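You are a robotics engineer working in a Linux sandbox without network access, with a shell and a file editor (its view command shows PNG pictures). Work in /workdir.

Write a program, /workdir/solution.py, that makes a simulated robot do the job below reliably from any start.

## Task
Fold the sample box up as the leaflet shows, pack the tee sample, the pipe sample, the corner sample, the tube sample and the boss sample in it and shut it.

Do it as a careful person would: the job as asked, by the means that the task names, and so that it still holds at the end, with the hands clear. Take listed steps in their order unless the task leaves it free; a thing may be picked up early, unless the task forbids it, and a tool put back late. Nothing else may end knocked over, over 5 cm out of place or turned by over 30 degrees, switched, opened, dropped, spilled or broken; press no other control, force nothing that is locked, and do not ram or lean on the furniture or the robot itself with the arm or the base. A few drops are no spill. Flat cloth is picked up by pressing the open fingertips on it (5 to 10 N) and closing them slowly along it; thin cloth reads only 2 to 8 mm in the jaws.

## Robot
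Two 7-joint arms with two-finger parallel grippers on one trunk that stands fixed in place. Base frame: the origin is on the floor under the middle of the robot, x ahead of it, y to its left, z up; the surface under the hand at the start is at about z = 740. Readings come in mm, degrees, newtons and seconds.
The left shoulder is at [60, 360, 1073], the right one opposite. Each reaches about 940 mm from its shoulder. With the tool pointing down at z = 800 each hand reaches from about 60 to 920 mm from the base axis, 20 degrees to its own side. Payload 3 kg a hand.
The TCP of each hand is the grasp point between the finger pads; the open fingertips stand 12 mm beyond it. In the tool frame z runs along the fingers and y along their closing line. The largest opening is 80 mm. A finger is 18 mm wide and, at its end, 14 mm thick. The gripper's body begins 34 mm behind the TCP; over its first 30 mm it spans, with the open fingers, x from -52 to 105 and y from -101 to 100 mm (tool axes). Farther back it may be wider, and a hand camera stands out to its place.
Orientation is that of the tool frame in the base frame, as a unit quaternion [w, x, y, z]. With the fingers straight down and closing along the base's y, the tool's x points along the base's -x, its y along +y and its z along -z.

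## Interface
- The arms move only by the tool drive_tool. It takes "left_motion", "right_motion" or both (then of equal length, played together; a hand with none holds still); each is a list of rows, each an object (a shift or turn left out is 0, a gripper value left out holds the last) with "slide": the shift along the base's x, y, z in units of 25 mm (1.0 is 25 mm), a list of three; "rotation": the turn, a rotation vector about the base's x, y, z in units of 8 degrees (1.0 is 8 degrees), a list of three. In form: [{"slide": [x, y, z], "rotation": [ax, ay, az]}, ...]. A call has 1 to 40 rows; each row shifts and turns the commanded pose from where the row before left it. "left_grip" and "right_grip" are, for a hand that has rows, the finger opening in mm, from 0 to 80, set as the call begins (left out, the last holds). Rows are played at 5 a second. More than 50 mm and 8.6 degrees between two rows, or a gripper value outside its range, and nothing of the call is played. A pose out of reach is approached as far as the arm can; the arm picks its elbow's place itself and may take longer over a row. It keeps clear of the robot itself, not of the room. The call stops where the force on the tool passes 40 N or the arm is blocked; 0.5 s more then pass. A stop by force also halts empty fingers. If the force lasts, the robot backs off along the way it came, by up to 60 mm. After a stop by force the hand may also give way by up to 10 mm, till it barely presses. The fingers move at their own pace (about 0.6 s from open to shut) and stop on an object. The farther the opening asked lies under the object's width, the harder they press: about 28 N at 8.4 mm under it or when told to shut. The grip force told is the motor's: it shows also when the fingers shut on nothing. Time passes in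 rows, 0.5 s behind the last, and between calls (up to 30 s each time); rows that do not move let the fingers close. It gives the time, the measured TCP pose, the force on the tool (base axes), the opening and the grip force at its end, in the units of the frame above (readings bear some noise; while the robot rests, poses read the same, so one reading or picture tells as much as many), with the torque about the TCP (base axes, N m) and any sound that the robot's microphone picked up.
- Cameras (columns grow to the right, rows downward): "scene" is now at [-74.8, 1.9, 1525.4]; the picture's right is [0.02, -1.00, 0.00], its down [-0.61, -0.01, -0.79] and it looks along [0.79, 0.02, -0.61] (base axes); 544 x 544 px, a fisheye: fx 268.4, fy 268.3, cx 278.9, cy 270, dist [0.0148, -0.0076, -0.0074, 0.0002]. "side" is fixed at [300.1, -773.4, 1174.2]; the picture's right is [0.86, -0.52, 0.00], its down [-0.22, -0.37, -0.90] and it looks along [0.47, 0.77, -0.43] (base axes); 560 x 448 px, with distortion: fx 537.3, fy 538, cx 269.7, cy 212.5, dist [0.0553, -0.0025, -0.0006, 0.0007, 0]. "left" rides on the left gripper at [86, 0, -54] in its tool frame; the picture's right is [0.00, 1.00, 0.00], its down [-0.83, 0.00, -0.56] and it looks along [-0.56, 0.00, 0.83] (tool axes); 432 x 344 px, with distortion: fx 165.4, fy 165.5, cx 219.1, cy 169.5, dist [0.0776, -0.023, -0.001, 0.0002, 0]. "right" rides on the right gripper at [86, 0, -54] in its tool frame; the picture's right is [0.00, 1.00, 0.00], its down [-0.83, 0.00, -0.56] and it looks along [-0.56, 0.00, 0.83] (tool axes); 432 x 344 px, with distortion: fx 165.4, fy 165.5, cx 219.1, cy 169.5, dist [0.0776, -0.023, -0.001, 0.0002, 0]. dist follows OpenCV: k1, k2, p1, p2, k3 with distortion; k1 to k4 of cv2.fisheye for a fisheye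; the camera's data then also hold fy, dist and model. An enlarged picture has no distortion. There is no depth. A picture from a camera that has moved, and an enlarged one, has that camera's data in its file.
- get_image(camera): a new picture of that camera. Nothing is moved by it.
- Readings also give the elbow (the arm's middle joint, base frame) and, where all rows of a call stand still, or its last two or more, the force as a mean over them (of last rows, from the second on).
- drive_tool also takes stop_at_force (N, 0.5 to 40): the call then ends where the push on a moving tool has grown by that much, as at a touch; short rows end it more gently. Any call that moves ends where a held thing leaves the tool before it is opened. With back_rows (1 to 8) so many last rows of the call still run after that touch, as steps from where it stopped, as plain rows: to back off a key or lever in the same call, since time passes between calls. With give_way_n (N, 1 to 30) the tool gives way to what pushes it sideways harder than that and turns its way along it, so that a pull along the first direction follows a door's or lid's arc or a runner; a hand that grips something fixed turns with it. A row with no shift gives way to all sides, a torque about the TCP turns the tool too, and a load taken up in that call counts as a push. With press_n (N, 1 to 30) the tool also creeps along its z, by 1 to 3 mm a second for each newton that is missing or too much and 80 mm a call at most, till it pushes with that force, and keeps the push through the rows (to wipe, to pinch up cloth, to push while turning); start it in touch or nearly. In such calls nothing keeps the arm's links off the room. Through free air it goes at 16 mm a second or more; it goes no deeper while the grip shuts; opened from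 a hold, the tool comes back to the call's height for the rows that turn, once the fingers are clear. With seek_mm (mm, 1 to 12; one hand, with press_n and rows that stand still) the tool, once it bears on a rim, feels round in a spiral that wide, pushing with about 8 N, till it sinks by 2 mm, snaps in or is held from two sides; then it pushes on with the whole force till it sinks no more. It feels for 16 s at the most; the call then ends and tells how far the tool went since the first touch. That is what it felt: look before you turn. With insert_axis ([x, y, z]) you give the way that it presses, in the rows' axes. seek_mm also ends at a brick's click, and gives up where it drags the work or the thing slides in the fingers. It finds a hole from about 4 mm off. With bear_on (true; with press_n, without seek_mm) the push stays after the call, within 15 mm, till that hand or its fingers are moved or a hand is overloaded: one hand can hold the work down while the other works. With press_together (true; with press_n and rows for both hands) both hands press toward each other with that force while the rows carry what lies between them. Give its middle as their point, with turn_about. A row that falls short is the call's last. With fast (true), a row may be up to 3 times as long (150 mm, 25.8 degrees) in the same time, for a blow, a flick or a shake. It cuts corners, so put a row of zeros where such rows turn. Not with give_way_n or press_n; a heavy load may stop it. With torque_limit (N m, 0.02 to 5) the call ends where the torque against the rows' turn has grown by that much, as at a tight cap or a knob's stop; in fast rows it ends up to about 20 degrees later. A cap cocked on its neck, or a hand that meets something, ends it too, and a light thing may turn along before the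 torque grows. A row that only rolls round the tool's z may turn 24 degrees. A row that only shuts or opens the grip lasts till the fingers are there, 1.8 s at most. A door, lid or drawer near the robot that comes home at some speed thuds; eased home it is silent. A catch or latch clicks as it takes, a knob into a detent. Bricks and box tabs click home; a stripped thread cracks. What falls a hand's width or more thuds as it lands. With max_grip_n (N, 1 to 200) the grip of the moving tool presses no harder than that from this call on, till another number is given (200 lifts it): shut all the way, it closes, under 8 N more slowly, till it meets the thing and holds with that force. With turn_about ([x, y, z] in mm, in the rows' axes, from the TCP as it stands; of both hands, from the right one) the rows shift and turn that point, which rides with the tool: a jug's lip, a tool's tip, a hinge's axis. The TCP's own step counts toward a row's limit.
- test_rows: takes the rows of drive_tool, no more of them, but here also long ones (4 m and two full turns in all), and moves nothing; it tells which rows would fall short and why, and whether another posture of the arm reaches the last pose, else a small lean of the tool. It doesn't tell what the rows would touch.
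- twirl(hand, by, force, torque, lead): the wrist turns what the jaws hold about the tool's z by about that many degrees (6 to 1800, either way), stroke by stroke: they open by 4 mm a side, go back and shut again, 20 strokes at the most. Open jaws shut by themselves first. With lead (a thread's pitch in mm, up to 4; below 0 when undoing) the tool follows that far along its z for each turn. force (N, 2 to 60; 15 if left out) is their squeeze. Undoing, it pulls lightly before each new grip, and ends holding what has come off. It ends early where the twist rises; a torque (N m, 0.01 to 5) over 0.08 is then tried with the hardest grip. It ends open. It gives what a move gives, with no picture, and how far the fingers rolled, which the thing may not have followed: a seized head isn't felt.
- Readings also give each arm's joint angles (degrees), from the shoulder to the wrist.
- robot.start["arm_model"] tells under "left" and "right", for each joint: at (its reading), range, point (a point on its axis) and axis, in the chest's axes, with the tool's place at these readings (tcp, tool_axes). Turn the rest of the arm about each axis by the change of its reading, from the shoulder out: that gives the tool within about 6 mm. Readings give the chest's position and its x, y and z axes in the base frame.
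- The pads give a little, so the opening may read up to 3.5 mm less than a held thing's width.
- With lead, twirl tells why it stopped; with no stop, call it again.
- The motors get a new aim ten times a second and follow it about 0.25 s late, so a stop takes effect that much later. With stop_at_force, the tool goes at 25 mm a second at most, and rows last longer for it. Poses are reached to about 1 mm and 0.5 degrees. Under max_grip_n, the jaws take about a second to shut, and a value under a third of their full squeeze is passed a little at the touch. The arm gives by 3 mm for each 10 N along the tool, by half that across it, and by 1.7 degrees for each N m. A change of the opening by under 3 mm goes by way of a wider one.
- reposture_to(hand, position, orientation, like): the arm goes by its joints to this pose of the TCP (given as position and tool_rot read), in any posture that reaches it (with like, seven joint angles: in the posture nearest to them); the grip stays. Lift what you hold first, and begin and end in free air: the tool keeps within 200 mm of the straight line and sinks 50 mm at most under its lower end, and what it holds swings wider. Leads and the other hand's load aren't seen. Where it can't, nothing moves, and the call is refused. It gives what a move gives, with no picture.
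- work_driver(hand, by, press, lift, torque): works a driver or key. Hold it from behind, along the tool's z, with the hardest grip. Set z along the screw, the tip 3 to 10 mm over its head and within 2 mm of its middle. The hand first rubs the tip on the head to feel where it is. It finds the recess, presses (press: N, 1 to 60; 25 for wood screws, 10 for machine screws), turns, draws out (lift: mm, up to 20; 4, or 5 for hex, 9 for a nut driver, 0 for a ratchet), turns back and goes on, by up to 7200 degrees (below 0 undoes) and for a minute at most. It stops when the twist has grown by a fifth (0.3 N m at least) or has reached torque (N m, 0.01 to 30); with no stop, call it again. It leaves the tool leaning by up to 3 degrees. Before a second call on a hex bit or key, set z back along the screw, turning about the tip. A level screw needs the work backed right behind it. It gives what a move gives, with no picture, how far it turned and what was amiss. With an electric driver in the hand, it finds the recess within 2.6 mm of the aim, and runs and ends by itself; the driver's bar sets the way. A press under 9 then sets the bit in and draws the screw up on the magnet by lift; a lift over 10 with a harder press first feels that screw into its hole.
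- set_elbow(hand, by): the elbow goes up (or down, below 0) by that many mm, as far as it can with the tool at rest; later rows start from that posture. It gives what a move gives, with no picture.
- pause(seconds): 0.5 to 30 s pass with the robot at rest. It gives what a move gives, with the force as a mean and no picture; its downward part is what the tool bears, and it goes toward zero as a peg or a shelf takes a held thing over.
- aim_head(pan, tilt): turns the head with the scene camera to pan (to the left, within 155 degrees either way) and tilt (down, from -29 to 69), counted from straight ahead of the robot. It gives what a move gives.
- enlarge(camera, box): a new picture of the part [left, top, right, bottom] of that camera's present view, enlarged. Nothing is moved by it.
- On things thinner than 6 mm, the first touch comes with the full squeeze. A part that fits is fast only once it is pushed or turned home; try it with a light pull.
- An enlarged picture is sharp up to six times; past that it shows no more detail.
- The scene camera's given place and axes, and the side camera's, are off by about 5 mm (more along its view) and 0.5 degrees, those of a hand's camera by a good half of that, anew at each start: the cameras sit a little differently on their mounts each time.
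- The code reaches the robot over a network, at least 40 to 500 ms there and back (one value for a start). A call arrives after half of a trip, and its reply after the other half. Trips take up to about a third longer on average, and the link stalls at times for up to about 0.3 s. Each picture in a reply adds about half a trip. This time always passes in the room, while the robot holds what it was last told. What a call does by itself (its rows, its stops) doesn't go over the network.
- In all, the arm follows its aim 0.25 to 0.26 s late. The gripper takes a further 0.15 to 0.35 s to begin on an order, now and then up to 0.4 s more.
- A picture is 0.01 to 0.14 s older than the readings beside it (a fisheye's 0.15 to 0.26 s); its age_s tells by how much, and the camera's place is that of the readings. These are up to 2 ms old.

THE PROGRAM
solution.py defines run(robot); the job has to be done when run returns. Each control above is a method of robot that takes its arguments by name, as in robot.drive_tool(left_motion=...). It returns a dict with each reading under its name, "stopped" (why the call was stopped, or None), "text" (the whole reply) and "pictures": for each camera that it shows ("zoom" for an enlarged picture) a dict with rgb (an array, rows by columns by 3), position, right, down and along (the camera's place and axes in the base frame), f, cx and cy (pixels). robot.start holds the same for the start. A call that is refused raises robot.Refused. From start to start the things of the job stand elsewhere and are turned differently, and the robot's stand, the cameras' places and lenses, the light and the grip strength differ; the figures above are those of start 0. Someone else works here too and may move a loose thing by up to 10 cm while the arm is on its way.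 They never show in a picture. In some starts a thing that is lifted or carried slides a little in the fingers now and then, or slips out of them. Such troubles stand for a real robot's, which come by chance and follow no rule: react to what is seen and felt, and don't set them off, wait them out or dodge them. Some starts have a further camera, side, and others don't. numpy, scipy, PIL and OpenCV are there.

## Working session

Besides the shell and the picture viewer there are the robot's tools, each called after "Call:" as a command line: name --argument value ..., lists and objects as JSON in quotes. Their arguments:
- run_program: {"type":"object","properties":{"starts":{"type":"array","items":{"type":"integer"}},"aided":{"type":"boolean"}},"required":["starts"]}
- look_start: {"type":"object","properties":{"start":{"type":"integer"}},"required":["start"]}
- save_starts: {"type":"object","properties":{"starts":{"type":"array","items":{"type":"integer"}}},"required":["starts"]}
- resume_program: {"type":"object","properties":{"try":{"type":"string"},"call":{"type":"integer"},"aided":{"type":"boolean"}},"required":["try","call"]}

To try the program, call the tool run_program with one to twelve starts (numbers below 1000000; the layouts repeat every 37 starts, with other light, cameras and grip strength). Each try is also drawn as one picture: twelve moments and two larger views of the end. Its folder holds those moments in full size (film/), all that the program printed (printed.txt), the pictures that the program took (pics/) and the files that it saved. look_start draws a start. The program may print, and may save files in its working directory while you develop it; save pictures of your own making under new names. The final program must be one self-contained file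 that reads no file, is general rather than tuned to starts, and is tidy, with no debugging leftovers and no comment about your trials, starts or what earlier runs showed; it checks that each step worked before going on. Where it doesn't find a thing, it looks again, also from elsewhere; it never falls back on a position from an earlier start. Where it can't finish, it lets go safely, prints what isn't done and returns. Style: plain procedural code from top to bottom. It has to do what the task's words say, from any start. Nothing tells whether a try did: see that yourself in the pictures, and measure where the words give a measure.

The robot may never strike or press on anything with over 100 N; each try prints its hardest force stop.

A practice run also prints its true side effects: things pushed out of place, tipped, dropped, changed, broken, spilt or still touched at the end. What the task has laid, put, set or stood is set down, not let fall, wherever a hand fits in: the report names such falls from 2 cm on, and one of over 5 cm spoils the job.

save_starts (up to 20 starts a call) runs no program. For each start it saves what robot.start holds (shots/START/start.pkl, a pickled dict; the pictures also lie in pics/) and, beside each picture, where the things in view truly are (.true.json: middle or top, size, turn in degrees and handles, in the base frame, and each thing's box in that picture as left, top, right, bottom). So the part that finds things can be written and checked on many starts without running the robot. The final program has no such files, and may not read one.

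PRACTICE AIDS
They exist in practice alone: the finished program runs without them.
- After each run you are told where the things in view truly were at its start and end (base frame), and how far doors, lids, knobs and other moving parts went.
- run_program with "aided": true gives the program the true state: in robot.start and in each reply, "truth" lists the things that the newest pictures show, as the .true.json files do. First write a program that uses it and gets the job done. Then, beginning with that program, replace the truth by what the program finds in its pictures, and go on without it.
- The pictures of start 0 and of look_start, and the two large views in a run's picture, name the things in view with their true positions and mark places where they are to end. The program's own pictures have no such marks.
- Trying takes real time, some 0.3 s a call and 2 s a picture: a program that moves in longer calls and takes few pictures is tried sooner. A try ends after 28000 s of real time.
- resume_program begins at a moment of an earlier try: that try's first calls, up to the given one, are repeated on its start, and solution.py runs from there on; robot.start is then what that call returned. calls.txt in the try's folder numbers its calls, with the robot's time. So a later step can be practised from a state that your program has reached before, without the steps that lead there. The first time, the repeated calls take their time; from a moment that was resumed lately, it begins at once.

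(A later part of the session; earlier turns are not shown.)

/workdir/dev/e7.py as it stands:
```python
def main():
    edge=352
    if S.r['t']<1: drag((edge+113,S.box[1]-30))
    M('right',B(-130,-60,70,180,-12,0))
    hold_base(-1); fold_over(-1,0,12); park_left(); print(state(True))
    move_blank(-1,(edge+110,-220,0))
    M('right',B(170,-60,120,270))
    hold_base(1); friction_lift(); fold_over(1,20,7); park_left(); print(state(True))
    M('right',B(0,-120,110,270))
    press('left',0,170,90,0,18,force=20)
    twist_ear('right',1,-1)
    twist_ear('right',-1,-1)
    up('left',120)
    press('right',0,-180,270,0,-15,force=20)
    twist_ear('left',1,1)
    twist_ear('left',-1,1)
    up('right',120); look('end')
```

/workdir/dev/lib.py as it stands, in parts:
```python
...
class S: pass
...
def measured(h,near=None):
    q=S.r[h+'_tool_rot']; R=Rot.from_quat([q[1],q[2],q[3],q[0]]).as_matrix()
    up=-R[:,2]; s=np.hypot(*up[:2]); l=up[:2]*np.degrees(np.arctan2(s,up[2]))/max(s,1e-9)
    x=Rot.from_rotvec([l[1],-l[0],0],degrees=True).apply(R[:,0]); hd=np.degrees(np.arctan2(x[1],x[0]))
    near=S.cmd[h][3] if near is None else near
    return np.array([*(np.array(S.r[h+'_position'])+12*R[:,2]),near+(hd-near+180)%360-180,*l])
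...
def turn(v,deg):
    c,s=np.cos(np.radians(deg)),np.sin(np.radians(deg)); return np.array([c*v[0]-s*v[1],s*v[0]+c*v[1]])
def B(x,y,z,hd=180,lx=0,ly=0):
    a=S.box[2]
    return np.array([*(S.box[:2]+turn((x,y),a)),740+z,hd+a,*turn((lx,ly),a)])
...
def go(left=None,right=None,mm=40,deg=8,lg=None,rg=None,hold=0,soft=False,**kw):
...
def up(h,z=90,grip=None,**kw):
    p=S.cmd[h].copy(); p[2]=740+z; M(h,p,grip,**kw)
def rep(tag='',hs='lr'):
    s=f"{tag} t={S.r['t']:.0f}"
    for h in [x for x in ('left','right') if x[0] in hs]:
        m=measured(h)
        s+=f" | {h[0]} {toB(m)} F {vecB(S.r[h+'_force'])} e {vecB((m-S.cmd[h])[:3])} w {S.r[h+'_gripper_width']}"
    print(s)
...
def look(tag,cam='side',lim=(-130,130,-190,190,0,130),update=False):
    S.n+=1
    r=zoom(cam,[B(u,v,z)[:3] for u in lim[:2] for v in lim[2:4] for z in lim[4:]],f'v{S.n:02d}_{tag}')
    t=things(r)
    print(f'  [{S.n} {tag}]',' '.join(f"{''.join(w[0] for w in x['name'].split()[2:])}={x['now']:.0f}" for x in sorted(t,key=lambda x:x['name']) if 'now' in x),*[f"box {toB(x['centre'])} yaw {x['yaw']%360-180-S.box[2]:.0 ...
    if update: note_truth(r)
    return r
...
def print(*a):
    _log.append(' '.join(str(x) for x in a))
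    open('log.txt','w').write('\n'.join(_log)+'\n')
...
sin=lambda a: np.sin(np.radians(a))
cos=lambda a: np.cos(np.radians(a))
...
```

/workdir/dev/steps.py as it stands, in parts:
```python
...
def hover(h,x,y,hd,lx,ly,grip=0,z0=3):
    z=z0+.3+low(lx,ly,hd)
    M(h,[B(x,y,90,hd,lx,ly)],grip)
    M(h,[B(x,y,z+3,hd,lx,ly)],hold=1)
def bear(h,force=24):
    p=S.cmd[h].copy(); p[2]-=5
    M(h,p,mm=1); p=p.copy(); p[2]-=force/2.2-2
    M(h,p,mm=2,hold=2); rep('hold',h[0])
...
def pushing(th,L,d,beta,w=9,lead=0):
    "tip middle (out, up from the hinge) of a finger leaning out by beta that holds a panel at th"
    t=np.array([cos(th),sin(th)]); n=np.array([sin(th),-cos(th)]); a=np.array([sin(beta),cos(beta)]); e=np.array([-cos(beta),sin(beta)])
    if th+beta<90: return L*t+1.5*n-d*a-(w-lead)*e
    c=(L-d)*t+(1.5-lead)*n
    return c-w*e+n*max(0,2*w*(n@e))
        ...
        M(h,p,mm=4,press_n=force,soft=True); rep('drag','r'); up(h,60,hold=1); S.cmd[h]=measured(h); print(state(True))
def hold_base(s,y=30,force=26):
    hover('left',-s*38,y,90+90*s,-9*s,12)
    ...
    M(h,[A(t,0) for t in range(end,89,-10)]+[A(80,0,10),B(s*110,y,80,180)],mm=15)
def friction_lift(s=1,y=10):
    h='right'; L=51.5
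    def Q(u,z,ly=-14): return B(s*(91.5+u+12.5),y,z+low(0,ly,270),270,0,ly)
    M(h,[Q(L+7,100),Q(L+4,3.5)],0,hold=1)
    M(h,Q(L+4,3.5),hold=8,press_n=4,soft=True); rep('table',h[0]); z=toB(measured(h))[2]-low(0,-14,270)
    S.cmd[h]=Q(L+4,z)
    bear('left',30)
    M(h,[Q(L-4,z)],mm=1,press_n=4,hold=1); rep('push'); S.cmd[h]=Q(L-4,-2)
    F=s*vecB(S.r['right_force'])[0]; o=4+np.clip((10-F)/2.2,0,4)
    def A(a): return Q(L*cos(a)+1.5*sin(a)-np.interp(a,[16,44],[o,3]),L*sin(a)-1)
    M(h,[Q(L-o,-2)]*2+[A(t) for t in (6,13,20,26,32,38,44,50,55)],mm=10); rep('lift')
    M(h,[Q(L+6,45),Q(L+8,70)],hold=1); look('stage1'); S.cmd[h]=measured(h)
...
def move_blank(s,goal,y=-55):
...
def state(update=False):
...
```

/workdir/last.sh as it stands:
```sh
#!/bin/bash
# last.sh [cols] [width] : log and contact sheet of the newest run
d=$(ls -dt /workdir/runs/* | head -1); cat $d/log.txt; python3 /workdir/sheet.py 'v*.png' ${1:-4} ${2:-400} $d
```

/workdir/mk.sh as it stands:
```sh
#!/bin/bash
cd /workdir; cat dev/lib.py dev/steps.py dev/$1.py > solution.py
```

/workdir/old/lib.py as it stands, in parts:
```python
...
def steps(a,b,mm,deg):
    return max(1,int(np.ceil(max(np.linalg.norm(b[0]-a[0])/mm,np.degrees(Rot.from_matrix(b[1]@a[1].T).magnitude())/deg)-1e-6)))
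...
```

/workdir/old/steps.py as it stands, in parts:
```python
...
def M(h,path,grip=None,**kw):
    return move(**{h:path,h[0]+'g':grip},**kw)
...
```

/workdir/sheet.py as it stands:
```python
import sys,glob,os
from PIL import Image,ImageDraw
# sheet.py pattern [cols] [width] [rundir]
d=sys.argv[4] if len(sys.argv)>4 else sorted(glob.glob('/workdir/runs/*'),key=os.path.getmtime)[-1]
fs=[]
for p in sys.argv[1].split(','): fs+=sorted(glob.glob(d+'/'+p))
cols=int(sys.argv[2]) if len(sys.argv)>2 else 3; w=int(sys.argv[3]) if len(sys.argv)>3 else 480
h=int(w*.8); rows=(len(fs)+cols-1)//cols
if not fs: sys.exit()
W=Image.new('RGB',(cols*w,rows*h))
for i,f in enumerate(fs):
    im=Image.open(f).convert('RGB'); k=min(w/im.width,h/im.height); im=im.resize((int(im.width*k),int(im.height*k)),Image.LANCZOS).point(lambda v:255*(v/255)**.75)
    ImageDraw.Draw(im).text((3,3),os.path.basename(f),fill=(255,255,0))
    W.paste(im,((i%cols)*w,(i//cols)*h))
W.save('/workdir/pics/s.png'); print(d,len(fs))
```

View /workdir/pics/s.png

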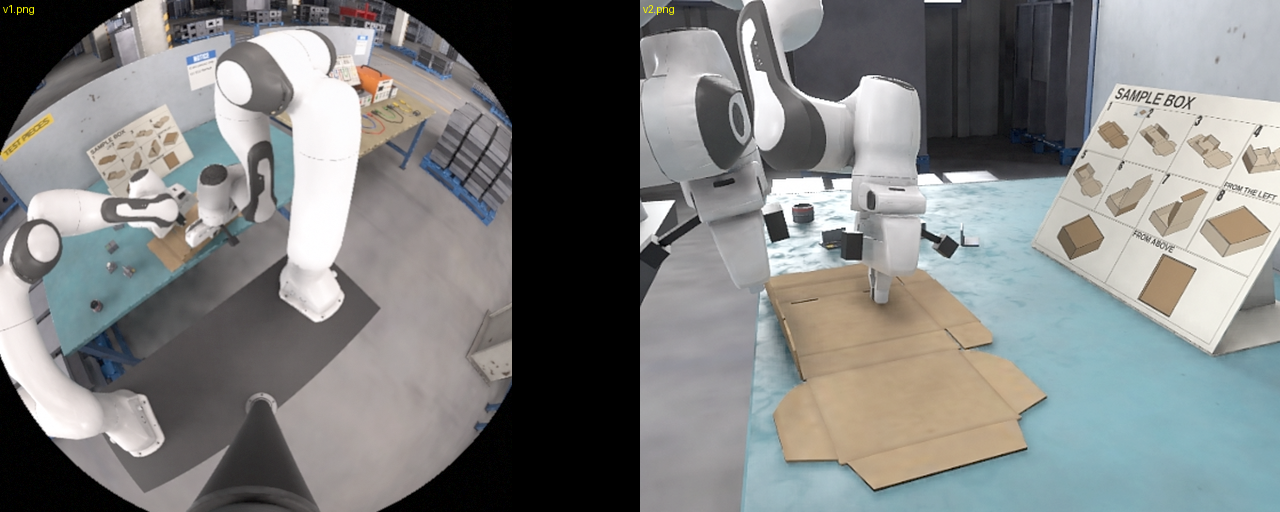

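```bash
cd /workdir && python3 - <<'E'
s=open('dev/steps.py').read()
a=s.index('def hold_base'); b=s.index("def friction_lift")
s=s[:a]+'''def hold_base(s):
    if s>0: hover('left',-38,30,180,-9,12)
    else: hover('right',38,-25,min(360,380-S.box[2]),9,-12)
def fold_over(s,a0,d0,end=148):
    h,g=('right','left')[::s]; L=51.5; y=-5*s
    def A(th,lead=1.5,back=0):
        beta=np.interp(th,[70,140],[18,32]); u,z=pushing(th,L,np.interp(th,[30,60] if a0 else [0,30],[d0,11]),beta,9,lead)
        return B(s*(91.5+u+back),y,1.5+z,180,s*beta,-8*s)
    p=A(a0,0,8); p[2]=785
    M(h,[p,A(a0,0,8)],0,hold=1)
    if a0==0: bear(g,28)
    M(h,[A(a0,0)]+[A(t) for t in range(a0+4,91,5)],mm=8); rep('90'); look('90')
    M(h,[A(t) for t in list(range(95,end,5))+[end]],mm=14,hold=25); rep('over'); look('over')
    M(h,[A(t,0) for t in range(end,89,-10)]+[A(80,0,10),B(s*130,y,80,180,s*12,-8*s)],mm=15)
    print(S.r['left_joint angles'],S.r['right_joint angles'])
def park(h):
    k=1 if h=='left' else -1
    p=S.cmd[h].copy(); p[2]=840; M(h,[p,np.array([S.box[0],S.box[1]+k*330,900,180-k*90,0,0])])
'''+s[b:]
open('dev/steps.py','w').write(s)
s=open('dev/e7.py').read()
a=s.index("    M('right',B(-130"); b=s.index("    M('right',B(0,-120")
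s=s[:a]+'''    hold_base(-1); M('left',B(-160,120,120,180,-12,8)); fold_over(-1,0,22); park('left'); up('right',100); print(state(True))
    move_blank(-1,(edge+110,-220,0))
    M('right',B(170,-60,120,270))
    hold_base(1); friction_lift(); fold_over(1,20,7); park('left'); print(state(True))
'''+s[b:]
open('dev/e7.py','w').write(s)
E
./mk.sh e7
```

```text
(no output)
```

Call:
run_program --starts '[10]' --aided true

```text
start 10: the program ran to its end; ended at 248 s after 99 calls; force stops 0; side effects: none; picture: runs/030_start10/film.png
truly, at the start (base frame, mm): sample box middle [580.0, -180.0, 741.0], turned -178.0 degrees; tee sample middle [473.0, 99.0, 755.0], turned 21.0 degrees; sample box inside top [580.0, -182.0, 743.0], turned -178.0 degrees; pipe sample middle [426.0, 270.0, 755.0], turned 73.0 degrees; corner sample middle [703.0, 52.0, 755.0], turned 73.0 degrees; tube sample middle [616.0, 116.0, 755.0], turned -82.0 degrees; boss sample middle [539.0, 154.0, 754.0], turned 12.0 degrees; sample box right side middle [463.0, -185.0, 741.0], turned to 0.0 degrees (shut 90.0, open 0.0); sample box right back ear middle [468.0, -292.0, 741.0], turned to 0.0 degrees (shut 90.0, open 0.0); sample box right front ear middle [458.0, -78.0, 741.0], turned to -0.0 degrees (shut 90.0, open 0.0); sample box back wall middle [584.0, -288.0, 741.0], turned to -0.0 degrees (shut 90.0, open 0.0); sample box front wall middle [575.0, -73.0, 741.0], turned to -0.0 degrees (shut 90.0, open 0.0); sample box wall top middle [574.0, -44.0, 741.0], turned to -0.0 degrees (shut 90.0, open 0.0); sample box inner wall middle [573.0, -16.0, 741.0], turned to -0.0 degrees (shut 90.0, open 0.0); sample box left side middle [697.0, -175.0, 741.0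], turned to 0.0 degrees (shut 90.0, open 0.0); sample box right lid wing middle [482.0, -397.0, 741.0], turned to 0.0 degrees (shut 90.0, open 0.0)
truly, at the end (base frame, mm): sample box middle [461.0, -222.0, 742.0], turned 180.0 degrees; tee sample middle [473.0, 99.0, 755.0], turned 21.0 degrees; sample box inside top [461.0, -224.0, 743.0], turned 180.0 degrees; pipe sample middle [426.0, 270.0, 755.0], turned 73.0 degrees; corner sample middle [703.0, 52.0, 755.0], turned 73.0 degrees; tube sample middle [616.0, 116.0, 755.0], turned -82.0 degrees; boss sample middle [539.0, 154.0, 754.0], turned 12.0 degrees; sample box right front ear middle [395.0, -138.0, 770.0], turned to 77.6 degrees (shut 90.0, open 0.0); sample box front wall middle [462.0, -115.0, 742.0], turned to 0.3 degrees (shut 90.0, open 0.0); sample box right side middle [367.0, -222.0, 767.0], turned to 82.6 degrees (shut 90.0, open 0.0); sample box lid middle [461.0, -432.0, 741.0], turned to 0.1 degrees (shut 90.0, open 0.0); sample box wall top middle [462.0, -86.0, 742.0], turned to -0.1 degrees (shut 90.0, open 0.0); sample box left front ear middle [527.0, -138.0, 770.0], turned to 77.5 degrees (shut 90.0, open 0.0); sample box inner wall middle [462.0, -58.0, 742.0], turned to 0.2 degrees (shut 90.0, open 0.0); sample box back wall middle [461.0, -330.0, 742.0], turned to -0.1 degrees (shut 90.0, open 0.0); sample box left back ear middle [528.0, -307.0, 770.0], turned to 77.4 degrees (shut 90.0, open 0.0)
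truly, parts that move: sample box right side turns from 90 (shut) to 0 (open) degrees: 0 at the start, 0 to 141.2 on the way, 82.6 at the end; sample box right back ear turns from 90 (shut) to 0 (open) degrees: 0 at the start, -13.7 to 145.2 on the way, 77.4 at the end; sample box right front ear turns from 90 (shut) to 0 (open) degrees: -0 at the start, -13.7 to 145.6 on the way, 77.6 at the end; sample box back wall turns from 90 (shut) to 0 (open) degrees: -0 at the start, -0.7 to 0.2 on the way, -0.1 at the end; sample box front wall turns from 90 (shut) to 0 (open) degrees: -0 at the start, -0.6 to 0.4 on the way, 0.3 at the end; sample box wall top turns from 90 (shut) to 0 (open) degrees: -0 at the start, -0.2 to 0.1 on the way, -0.1 at the end; sample box inner wall turns from 90 (shut) to 0 (open) degrees: -0 at the start, -0 to 0.3 on the way, 0.2 at the end; sample box left side turns from 90 (shut) to 0 (open) degrees: 0 at the start, 0 to 143.9 on the way, 84.1 at the end
```

```bash
cd /workdir && ./last.sh
```

```text
drag t=13 | r [-111.9  -27.1    3.2] F [ 3.7 -0.   9.6] e [0. 0. 0.] w 0.0
 box [-99.8 -20.5] 5
drag t=23 | r [-11.   -3.6   3.3] F [ 4.7  1.  12.2] e [0. 0. 0.] w 0.0
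 box [-10.3  -1.8] 1
hold t=43 | r [ 37.8 -26.1   4.7] F [-10.8  -1.1  26.8] e [-0.2 -1.1 10.5] w 0.0
90 t=48 | l [-100.6    4.6   40. ] F [-3.9  2.   0.2] e [-0.  -0.4  1.3] w 0.0 | r [ 40.  -26.1   4.4] F [-4.1  1.2 24.1] e [ 2.  -1.1 10.2] w 0.0
  [1 90] bw=0 fw=0 lbe=0 lfe=0 ls=0 rbe=0 rfe=-0 rs=88 wt=0 box [ 2.  -0.3  1. ] yaw 0 tilt 0
over t=57 | l [-66.1   4.4  24.2] F [-3.8  2.   7.3] e [-1.3 -0.6  6. ] w 0.0 | r [ 40.3 -26.2   4.4] F [-3.7  1.1 24.2] e [ 2.3 -1.2 10.2] w 0.0
  [2 over] bw=0 fw=0 lbe=0 lfe=0 ls=0 rbe=-14 rfe=-14 rs=141 wt=0 box [ 2.  -0.3  1. ] yaw 0 tilt 0
[76.1, 32.8, -11.3, 114.9, -8.8, 21.8, 82.9] [-28.2, 36.0, 36.2, 133.9, -20.9, 26.9, -164.4]
rs=82 box [ 1.  -0.1] 0
pinched t=74 | r [-93.2 -56.   31.9] F [ 0.3 -0.5  0.3] e [-0.2 -1.  -0.1] w 2.6
moved t=77 | r [-91.9 -56.3  32.8] F [-0.4  0.  -0.7] e [ 1.1 -1.3  0.8] w 2.6
  [3 moved] bw=-0 fw=0 lbe=0 l=0 rbe=-1 rfe=-1 rlw=0 rs=82 wt=0 box [-1.  0.  2.] yaw 0 tilt 0
table t=96 | r [159.7   9.4   2.4] F [ 0.4 -2.   3.9] e [0. 0. 0.] w 0.0
hold t=100 | l [-38.4  29.4   4.7] F [-4.8  4.3 18.8] e [-0.4 -0.6 11.5] w 0.0
push t=102 | l [-38.3  29.3   4.7] F [-5.5  4.7 19. ] e [-0.3 -0.7 11.5] w 0.0 | r [155.5  10.1   2.1] F [7.5 0.5 3.2] e [0. 0. 0.] w 0.0
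lift t=105 | l [-38.6  28.9   4.7] F [-4.   2.9 17.6] e [-0.6 -1.1 11.5] w 0.0 | r [131.9  10.7  43.7] F [ 0.5 -1.2 -0.2] e [0.2 0.7 0.8] w 0.0
  [4 stage1] bw=0 fw=0 iw=-0 lbe=0 lfe=0 ls=20 rfe=-1 rs=82 wt=0 box [ 0. -1.  1.] yaw 0 tilt 0
90 t=116 | l [-38.1  28.6   4.9] F [-4.5  3.1 18. ] e [-0.1 -1.4 11.7] w 0.0 | r [102.8  -4.6  38.8] F [ 3.6 -0.1 -0.4] e [2.3 0.4 0.2] w 0.0
  [5 90] bw=0 fw=0 iw=-0 lbe=0 lfe=0 ls=88 rfe=-1 rs=82 wt=0 box [ 0. -1.  1.] yaw 0 tilt 0
over t=124 | l [-38.1  28.3   4.9] F [-3.1  2.6 18.7] e [-0.1 -1.7 11.7] w 0.0 | r [67.9 -5.3 21.7] F [ 2.7  0.3 10.2] e [ 3.1 -0.3  3.5] w 0.0
  [6 over] bw=0 fw=0 iw=-0 lbe=-21 lfe=-21 ls=144 rfe=-1 rs=82 wt=0 box [ 0. -2.  1.] yaw 0 tilt 0
[63.1, 44.1, -5.3, 110.4, 10.6, 10.8, 49.3] [-17.8, 30.3, 29.9, 119.2, -6.5, 44.8, 14.8]
lbe=-8 lfe=-8 ls=84 rs=82 box [ 0. -1.] 0
hold t=145 | l [ -0.7 170.7   5.7] F [-6.2  4.8 19.8] e [-0.7  0.7  9.3] w 0.0
ear t=152 | r [  93.7 -119.9   32.9] F [-1.1  2.1  0.3] e [ 1.2  0.3 -0.1] w 2.3
twist t=159 | r [ 69.2 -44.2  33.8] F [ 1.1 -3.3 -0.2] e [ 0.8 -0.4  0.8] w 2.4
   torque [0.02, -0.05, 0.01]
  [7 twist] bw=-1 fw=0 iw=0 lbe=145 lfe=-8 ls=90 rfe=-1 rs=82 wt=-0 box [ 2. -1.  2.] yaw 0 tilt 0
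lbe=78 lfe=-8 ls=84 box [ 2. -1.] 0
ear t=175 | r [ -93.9 -119.9   33.1] F [1.8 0.3 0.1] e [-1.4  0.3  0.1] w 2.1
twist t=182 | r [-68.2 -43.2  33.7] F [1.8 2.8 0.3] e [0.2 0.6 0.7] w 2.1
   torque [0.1, -0.11, -0.01]
  [8 twist] bw=-0 fw=0 iw=0 lbe=78 lfe=-8 rbe=145 rfe=-1 rs=90 wt=-0 box [-1.  0.  2.] yaw 0 tilt 0
lbe=78 lfe=-8 rbe=78 rs=82 box [-1.  0.] 0
hold t=201 | r [   0.5 -179.6    5.2] F [-4.3  5.2 26.6] e [0.5 0.4 9.2] w 0.0
ear t=208 | l [ 91.1 120.6  34.1] F [ 2.7  0.2 -0.1] e [-1.4  0.4  1.1] w 2.3
twist t=214 | l [67.4 42.9 34. ] F [-1.3 -1.5 -0.1] e [-1.1 -0.9  1. ] w 2.3
   torque [-0.07, 0.04, -0.03]
  [9 twist] bw=-0 fw=0 lbe=78 lfe=145 llw=0 ls=90 l=0 rbe=78 rlw=0 box [0. 0. 2.] yaw 0 tilt 0
lbe=77 lfe=78 rbe=78 box [0. 0.] 0
ear t=231 | l [-92.5 119.7  34. ] F [ 2.   0.2 -0.1] e [ 0.  -0.5  1. ] w 2.4
twist t=238 | l [-69.   44.2  34.4] F [2.1 3.  1.8] e [-0.5  0.4  1.4] w 2.4
   torque [0.06, -0.05, -0.09]
  [10 twist] bw=-0 fw=0 lbe=77 llw=0 l=0 rbe=77 rfe=146 rlw=0 rs=89 box [0. 0. 1.] yaw 0 tilt 0
lbe=77 rbe=77 rfe=78 box [0. 0.] 0
  [11 end] bw=-0 fw=0 iw=0 lbe=77 lfe=78 l=0 rfe=78 rs=83 wt=-0 box [-1.  0.  2.] yaw 0 tilt 0
/workdir/runs/030_start10 11
```

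View /workdir/pics/s.png

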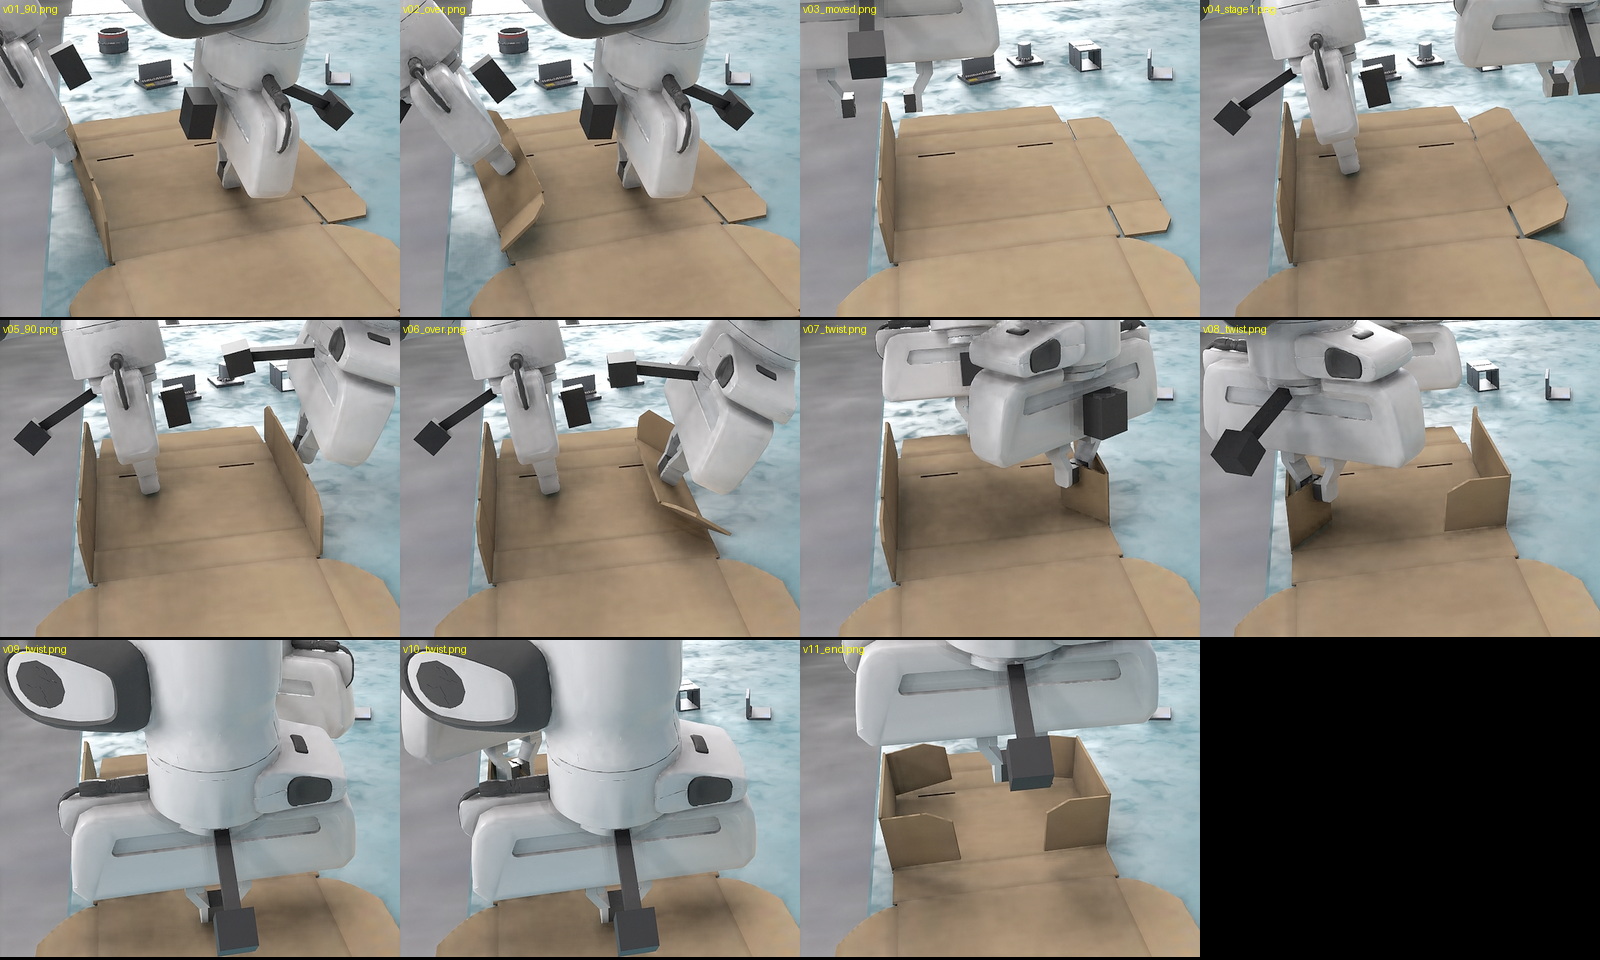

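```bash
cd /workdir
cat >> dev/steps.py <<'E'
def tilted(p,a,y0=-81.5):
    "box-frame pose p=(x,y,z,hd,lx,ly) with the front end raised by a about the line y=y0"
    y,z=turn((p[1]-y0,p[2]),a)
    return B(p[0],y0+y,z,p[3],p[4],p[5]-a)
def front_wall():
    G=(92,-45,30,270,0,-12)
    M('right',[B(95,-45,100,270,0,-12),B(95,*G[1:])],50,mm=25)
    M('right',B(*G),0,hold=4); rep('pinched','r')
    M('right',tilted(G,10),mm=4,deg=2,hold=1); look('tilt')
    def A(th,tilt=0,lead=1.5,x=77,beta=15,grip=0,d=12):
        hy,hz=turn((163,1.5),tilt); u,z=pushing(th,107,d,beta,12.5+grip/2,lead)
        return B(x,hy-81.5+u,hz+z,180,0,beta)
    p=A(10,10,-8); p[2]=840
    M('left',[p,A(10,10,-8)],0,hold=1)
    M('left',[A(t,10,2) for t in (10,13,16,20,25,30)],mm=4); rep('under'); look('under')
    Gd=(92,-45,27,270,0,-12)
    go(left=[A(30+(10-t)*1.5,t) for t in (8,6,4,2,0,0)],right=[tilted(G,t) for t in (8,6,4,2,0)]+[B(*Gd)],mm=8); rep('down')
    M('left',[A(t,x=np.interp(t,[50,80],[77,40])) for t in range(50,91,5)],mm=10,hold=15); rep('90'); look('90')
    M('left',[A(t,0,0,40) for t in range(80,44,-10)]+[A(45,0,-15,40)],mm=15,hold=1); look('rest')
def roll_over():
    W=70; x=25
    def A(th,lead=1.5):
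        u,z=pushing(th,107,12,8,12.5+W/2,lead); return B(x,81.5+u,1.5+z,180,0,8)
    def C(ps):
        beta=np.interp(ps,[130,180],[8,0]); a=(ps+90)/2; u,z=pushing(ps,49.2,12,beta,6.25,1.5)
        return B(x,81.5+6.7*cos(a)+u+(W/2+6.25)*cos(beta),52.6+6.7*sin(a)+z-(W/2+6.25)*sin(beta),180,0,beta)
    p=A(45,-15); q=p.copy(); q[:2]+=turn((0,10),S.box[2])
    M('left',q,mm=15); M('left',p,W,hold=3)
    M('left',[A(t) for t in range(45,91,5)],mm=12); rep('90')
    M('left',[C(t) for t in range(95,136,5)],mm=10); rep('135'); look('135')
    M('left',[C(t) for t in range(140,181,5)],mm=10); rep('180'); look('180')
    M('left',[B(x,80,45,180),B(x,80,30,180)],mm=5); rep('z30'); look('z30')
    M('left',[B(x,79,12,180)],mm=4); rep('z12'); look('z12')
    for w in (50,35,22,0):
        M('left',B(x,78.5,12,180),w,hold=3); rep(f'w{w}'); look(f'w{w}')
    M('left',B(x,78.5,12,180),30,hold=3); look('open'); up('left',110)
    M('right',B(92,-45,30,270,0,-12),30,hold=3); up('right',150); look('done')
E
cat > dev/e9.py <<'E'
def main():
    S.box=np.array([461.,-222,0]); S.cmd['left'][3]=measured('left',0)[3]
    M('left',B(0,220,140,180))
    front_wall(); roll_over()
E
./mk.sh e9
```

```text
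(no output)
```

Call:
resume_program --try "runs/030_start10" --call 99 --aided true

```text
start 10: the program ran to its end; ended at 309 s after 37 calls; force stops 2, the hardest at 40 N; side effects: sample box left side is still touched; picture: runs/031_start10/film.png
truly, at the start (base frame, mm): sample box middle [580.0, -180.0, 741.0], turned -178.0 degrees; tee sample middle [473.0, 99.0, 755.0], turned 21.0 degrees; sample box inside top [580.0, -182.0, 743.0], turned -178.0 degrees; pipe sample middle [426.0, 270.0, 755.0], turned 73.0 degrees; corner sample middle [703.0, 52.0, 755.0], turned 73.0 degrees; tube sample middle [616.0, 116.0, 755.0], turned -82.0 degrees; boss sample middle [539.0, 154.0, 754.0], turned 12.0 degrees; sample box right side middle [463.0, -185.0, 741.0], turned to 0.0 degrees (shut 90.0, open 0.0); sample box right back ear middle [468.0, -292.0, 741.0], turned to 0.0 degrees (shut 90.0, open 0.0); sample box right front ear middle [458.0, -78.0, 741.0], turned to -0.0 degrees (shut 90.0, open 0.0); sample box back wall middle [584.0, -288.0, 741.0], turned to -0.0 degrees (shut 90.0, open 0.0); sample box front wall middle [575.0, -73.0, 741.0], turned to -0.0 degrees (shut 90.0, open 0.0); sample box wall top middle [574.0, -44.0, 741.0], turned to -0.0 degrees (shut 90.0, open 0.0); sample box inner wall middle [573.0, -16.0, 741.0], turned to -0.0 degrees (shut 90.0, open 0.0); sample box left side middle [697.0, -175.0, 741.0], turned to 0.0 degrees (shut 90.0, open 0.0); sample box right lid wing middle [482.0, -397.0, 741.0], turned to 0.0 degrees (shut 90.0, open 0.0)
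truly, at the end (base frame, mm): sample box middle [460.0, -228.0, 742.0], turned -180.0 degrees; tee sample middle [473.0, 99.0, 755.0], turned 21.0 degrees; sample box inside top [460.0, -229.0, 743.0], turned -180.0 degrees; pipe sample middle [426.0, 270.0, 755.0], turned 73.0 degrees; corner sample middle [703.0, 52.0, 755.0], turned 73.0 degrees; tube sample middle [616.0, 116.0, 755.0], turned -82.0 degrees; boss sample middle [539.0, 154.0, 754.0], turned 12.0 degrees; sample box left side middle [551.0, -227.0, 767.0], turned to 89.8 degrees (shut 90.0, open 0.0); sample box wall top middle [459.0, -149.0, 793.0], turned to 77.6 degrees (shut 90.0, open 0.0); sample box left back ear middle [524.0, -313.0, 767.0], turned to 75.7 degrees (shut 90.0, open 0.0); sample box inner wall middle [459.0, -153.0, 769.0], turned to 101.4 degrees (shut 90.0, open 0.0); sample box front wall middle [459.0, -146.0, 767.0], turned to 89.6 degrees (shut 90.0, open 0.0); sample box left front ear middle [522.0, -149.0, 767.0], turned to 89.6 degrees (shut 90.0, open 0.0); sample box right front ear middle [397.0, -150.0, 768.0], turned to 89.6 degrees (shut 90.0, open 0.0); sample box back wall middle [460.0, -335.0, 742.0], turned to 0.1 degrees (shut 90.0, open 0.0); sample box right side middle [368.0, -228.0, 767.0], turned to 88.6 degrees (shut 90.0, open 0.0)
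truly, parts that move: sample box right side turns from 90 (shut) to 0 (open) degrees: 0 at the start, -0.1 to 142.4 on the way, 88.6 at the end; sample box right back ear turns from 90 (shut) to 0 (open) degrees: 0 at the start, -17 to 144.8 on the way, 76.5 at the end; sample box right front ear turns from 90 (shut) to 0 (open) degrees: -0 at the start, -17.1 to 143.5 on the way, 89.6 at the end; sample box back wall turns from 90 (shut) to 0 (open) degrees: -0 at the start, -7.1 to 8.5 on the way, 0.1 at the end; sample box front wall turns from 90 (shut) to 0 (open) degrees: -0 at the start, -0.8 to 90.6 on the way, 89.6 at the end; sample box wall top turns from 90 (shut) to 0 (open) degrees: -0 at the start, -0 to 98.2 on the way, 77.6 at the end; sample box inner wall turns from 90 (shut) to 0 (open) degrees: -0 at the start, -0 to 107.7 on the way, 101.4 at the end; sample box left side turns from 90 (shut) to 0 (open) degrees: 0 at the start, 0 to 144.1 on the way, 89.8 at the end
```

```bash
cd /workdir && ./last.sh
```

```text
pinched t=254 | r [ 90.7 -46.4  29.9] F [-0.5  0.2  0.6] e [-1.3 -1.4 -0.1] w 2.6
  [1 tilt] bw=8 fw=1 iw=-0 lbe=76 lfe=77 llw=0 ls=90 rbe=77 wt=-0 box [-1. -8. 16.] yaw 0 tilt 10
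under t=263 | l [ 75.9 179.4  67.7] F [-0.7  3.9  0.7] e [-1.1  0.2  0. ] w 0.0 | r [ 90.2 -52.3  37.4] F [ 0.3 -4.7  0.1] e [-1.8 -1.5  1.6] w 2.6
  [2 under] bw=8 fw=10 iw=6 lbe=76 lfe=77 llw=0 ls=90 rbe=77 wt=7 box [-1. -9. 16.] yaw 0 tilt 9
down t=265 | l [ 75.  166.5  61.3] F [-0.3  2.7 -1. ] e [-2.   0.8 -0.4] w 0.0 | r [ 90.6 -46.6  29.7] F [ 0.4 -2.8  8. ] e [-1.4 -1.6  2.7] w 2.7
90 t=272 | l [39.1 94.2 93.1] F [0.5 0.6 0.5] e [-0.9  0.6 -0.2] w 0.0 | r [ 90.4 -45.6  29.6] F [-2.8 -3.2  9.4] e [-1.6 -0.6  2.6] w 2.7
  [3 90] bw=0 fw=81 iw=5 lbe=76 lfe=89 ls=90 rbe=76 rfe=87 wt=9 box [-2. -8.  1.] yaw 1 tilt 0
  [4 rest] bw=0 fw=42 iw=1 lbe=76 lfe=86 ls=90 rbe=76 rfe=76 wt=4 box [-1. -6.  1.] yaw 0 tilt 0
90 t=283 | l [ 23.4 129.4  89.5] F [-0.7  2.   1.9] e [-1.6  0.9 -0.4] w 69.3 | r [ 90.8 -45.4  29.6] F [ 0.3 -0.2  4.3] e [-1.2 -0.4  2.6] w 2.5
135 t=286 | l [24.1 99.6 81.6] F [0.1 2.  4.3] e [-0.9 -0.1  2.5] w 69.2 | r [ 90.8 -45.4  29.5] F [ 0.4 -1.4  6.4] e [-1.2 -0.4  2.5] w 2.5
  [5 135] bw=0 fw=91 iw=13 lbe=76 lfe=90 ls=90 rbe=76 rfe=94 wt=24 box [-1. -6.  1.] yaw 0 tilt 0
180 t=289 | l [23.6 86.5 59.9] F [-1.1 -0.6  4.8] e [-1.4 -0.6  2.6] w 69.7 | r [ 90.8 -45.3  29.5] F [-1.1 -1.4  8.4] e [-1.2 -0.3  2.5] w 2.5
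  [6 180] bw=0 fw=87 iw=14 lbe=76 lfe=89 ls=90 rfe=98 rs=85 wt=73 box [-1. -6.  1.] yaw 0 tilt 0
z30 t=291 | l [23.7 78.8 33. ] F [-0.5 -0.9  4.9] e [-1.3 -1.2  3. ] w 69.7 | r [ 90.7 -45.2  29.5] F [ 0.  -0.5  4.6] e [-1.3 -0.2  2.5] w 2.5
  [7 z30] bw=0 fw=90 iw=30 lbe=76 lfe=90 ls=90 rfe=90 rs=90 wt=98 box [-1. -6.  1.] yaw 0 tilt 0
z12 t=294 | l [22.2 77.4 14.6] F [ 0.3 -2.8  3.1] e [-2.8 -1.6  2.6] w 69.9 | r [ 90.7 -45.2  29.5] F [-1.3  0.3  9. ] e [-1.3 -0.2  2.5] w 2.5
  [8 z12] bw=0 fw=90 iw=49 lbe=76 lfe=90 ls=90 rfe=90 rs=90 wt=98 box [-1. -6.  1.] yaw 0 tilt 0
w50 t=296 | l [21.8 78.1 13.1] F [-0.2 -4.1  0.8] e [-3.2 -0.4  1.1] w 50.5 | r [ 90.6 -44.1  29.5] F [-2.3  2.9  9.9] e [-1.4  0.9  2.5] w 2.5
  [9 w50] bw=0 fw=90 iw=61 lbe=76 lfe=90 ls=90 rfe=90 rs=90 wt=97 box [-1. -5.  1.] yaw 0 tilt 0
w35 t=299 | l [22.7 75.8 13.8] F [ 0.7 -7.   2.4] e [-2.3 -2.7  1.8] w 36.5 | r [ 90.3 -42.2  29.3] F [-0.9  6.1 10.1] e [-1.7  2.8  2.3] w 2.5
  [10 w35] bw=0 fw=89 iw=64 lbe=76 lfe=90 ls=90 rfe=90 rs=90 wt=96 box [-1. -2.  1.] yaw -1 tilt 0
w22 t=301 | l [22.3 73.5 14.5] F [  1.7 -13.6   1.6] e [-2.7 -5.   2.5] w 24.5 | r [ 89.8 -40.   29.4] F [-1.5 13.3  6.6] e [-2.2  5.   2.4] w 2.4
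  [11 w22] bw=0 fw=89 iw=65 lbe=76 lfe=90 ls=90 rfe=90 rs=90 wt=95 box [-1.  2.  1.] yaw -2 tilt 0
w0 t=303 | l [22.3 76.9 16.1] F [ 0.8 -5.   5.6] e [-2.7 -1.6  4.1] w 8.8 | r [ 90.8 -42.   29.5] F [1.3 8.3 4.4] e [-1.2  3.   2.5] w 2.5
  [12 w0] bw=0 fw=90 iw=108 lbe=76 lfe=90 ls=90 rfe=90 rs=88 wt=73 box [ 0. -1.  1.] yaw -1 tilt 0
  [13 open] bw=0 fw=90 iw=102 lbe=76 lfe=90 ls=90 rfe=90 rs=89 wt=77 box [-1. -6.  1.] yaw 0 tilt 0
  text: left hand out of reach, approached as far as the arm can: row 3 (row 3: the arm would meet the other arm; short by 13.0 mm and 0.0 degrees)
ABORT reach
  [14 abort] bw=0 fw=90 iw=101 lbe=76 lfe=90 ls=90 rfe=90 rs=89 wt=78 box [-1. -6.  1.] yaw 0 tilt 0
/workdir/runs/031_start10 14
```

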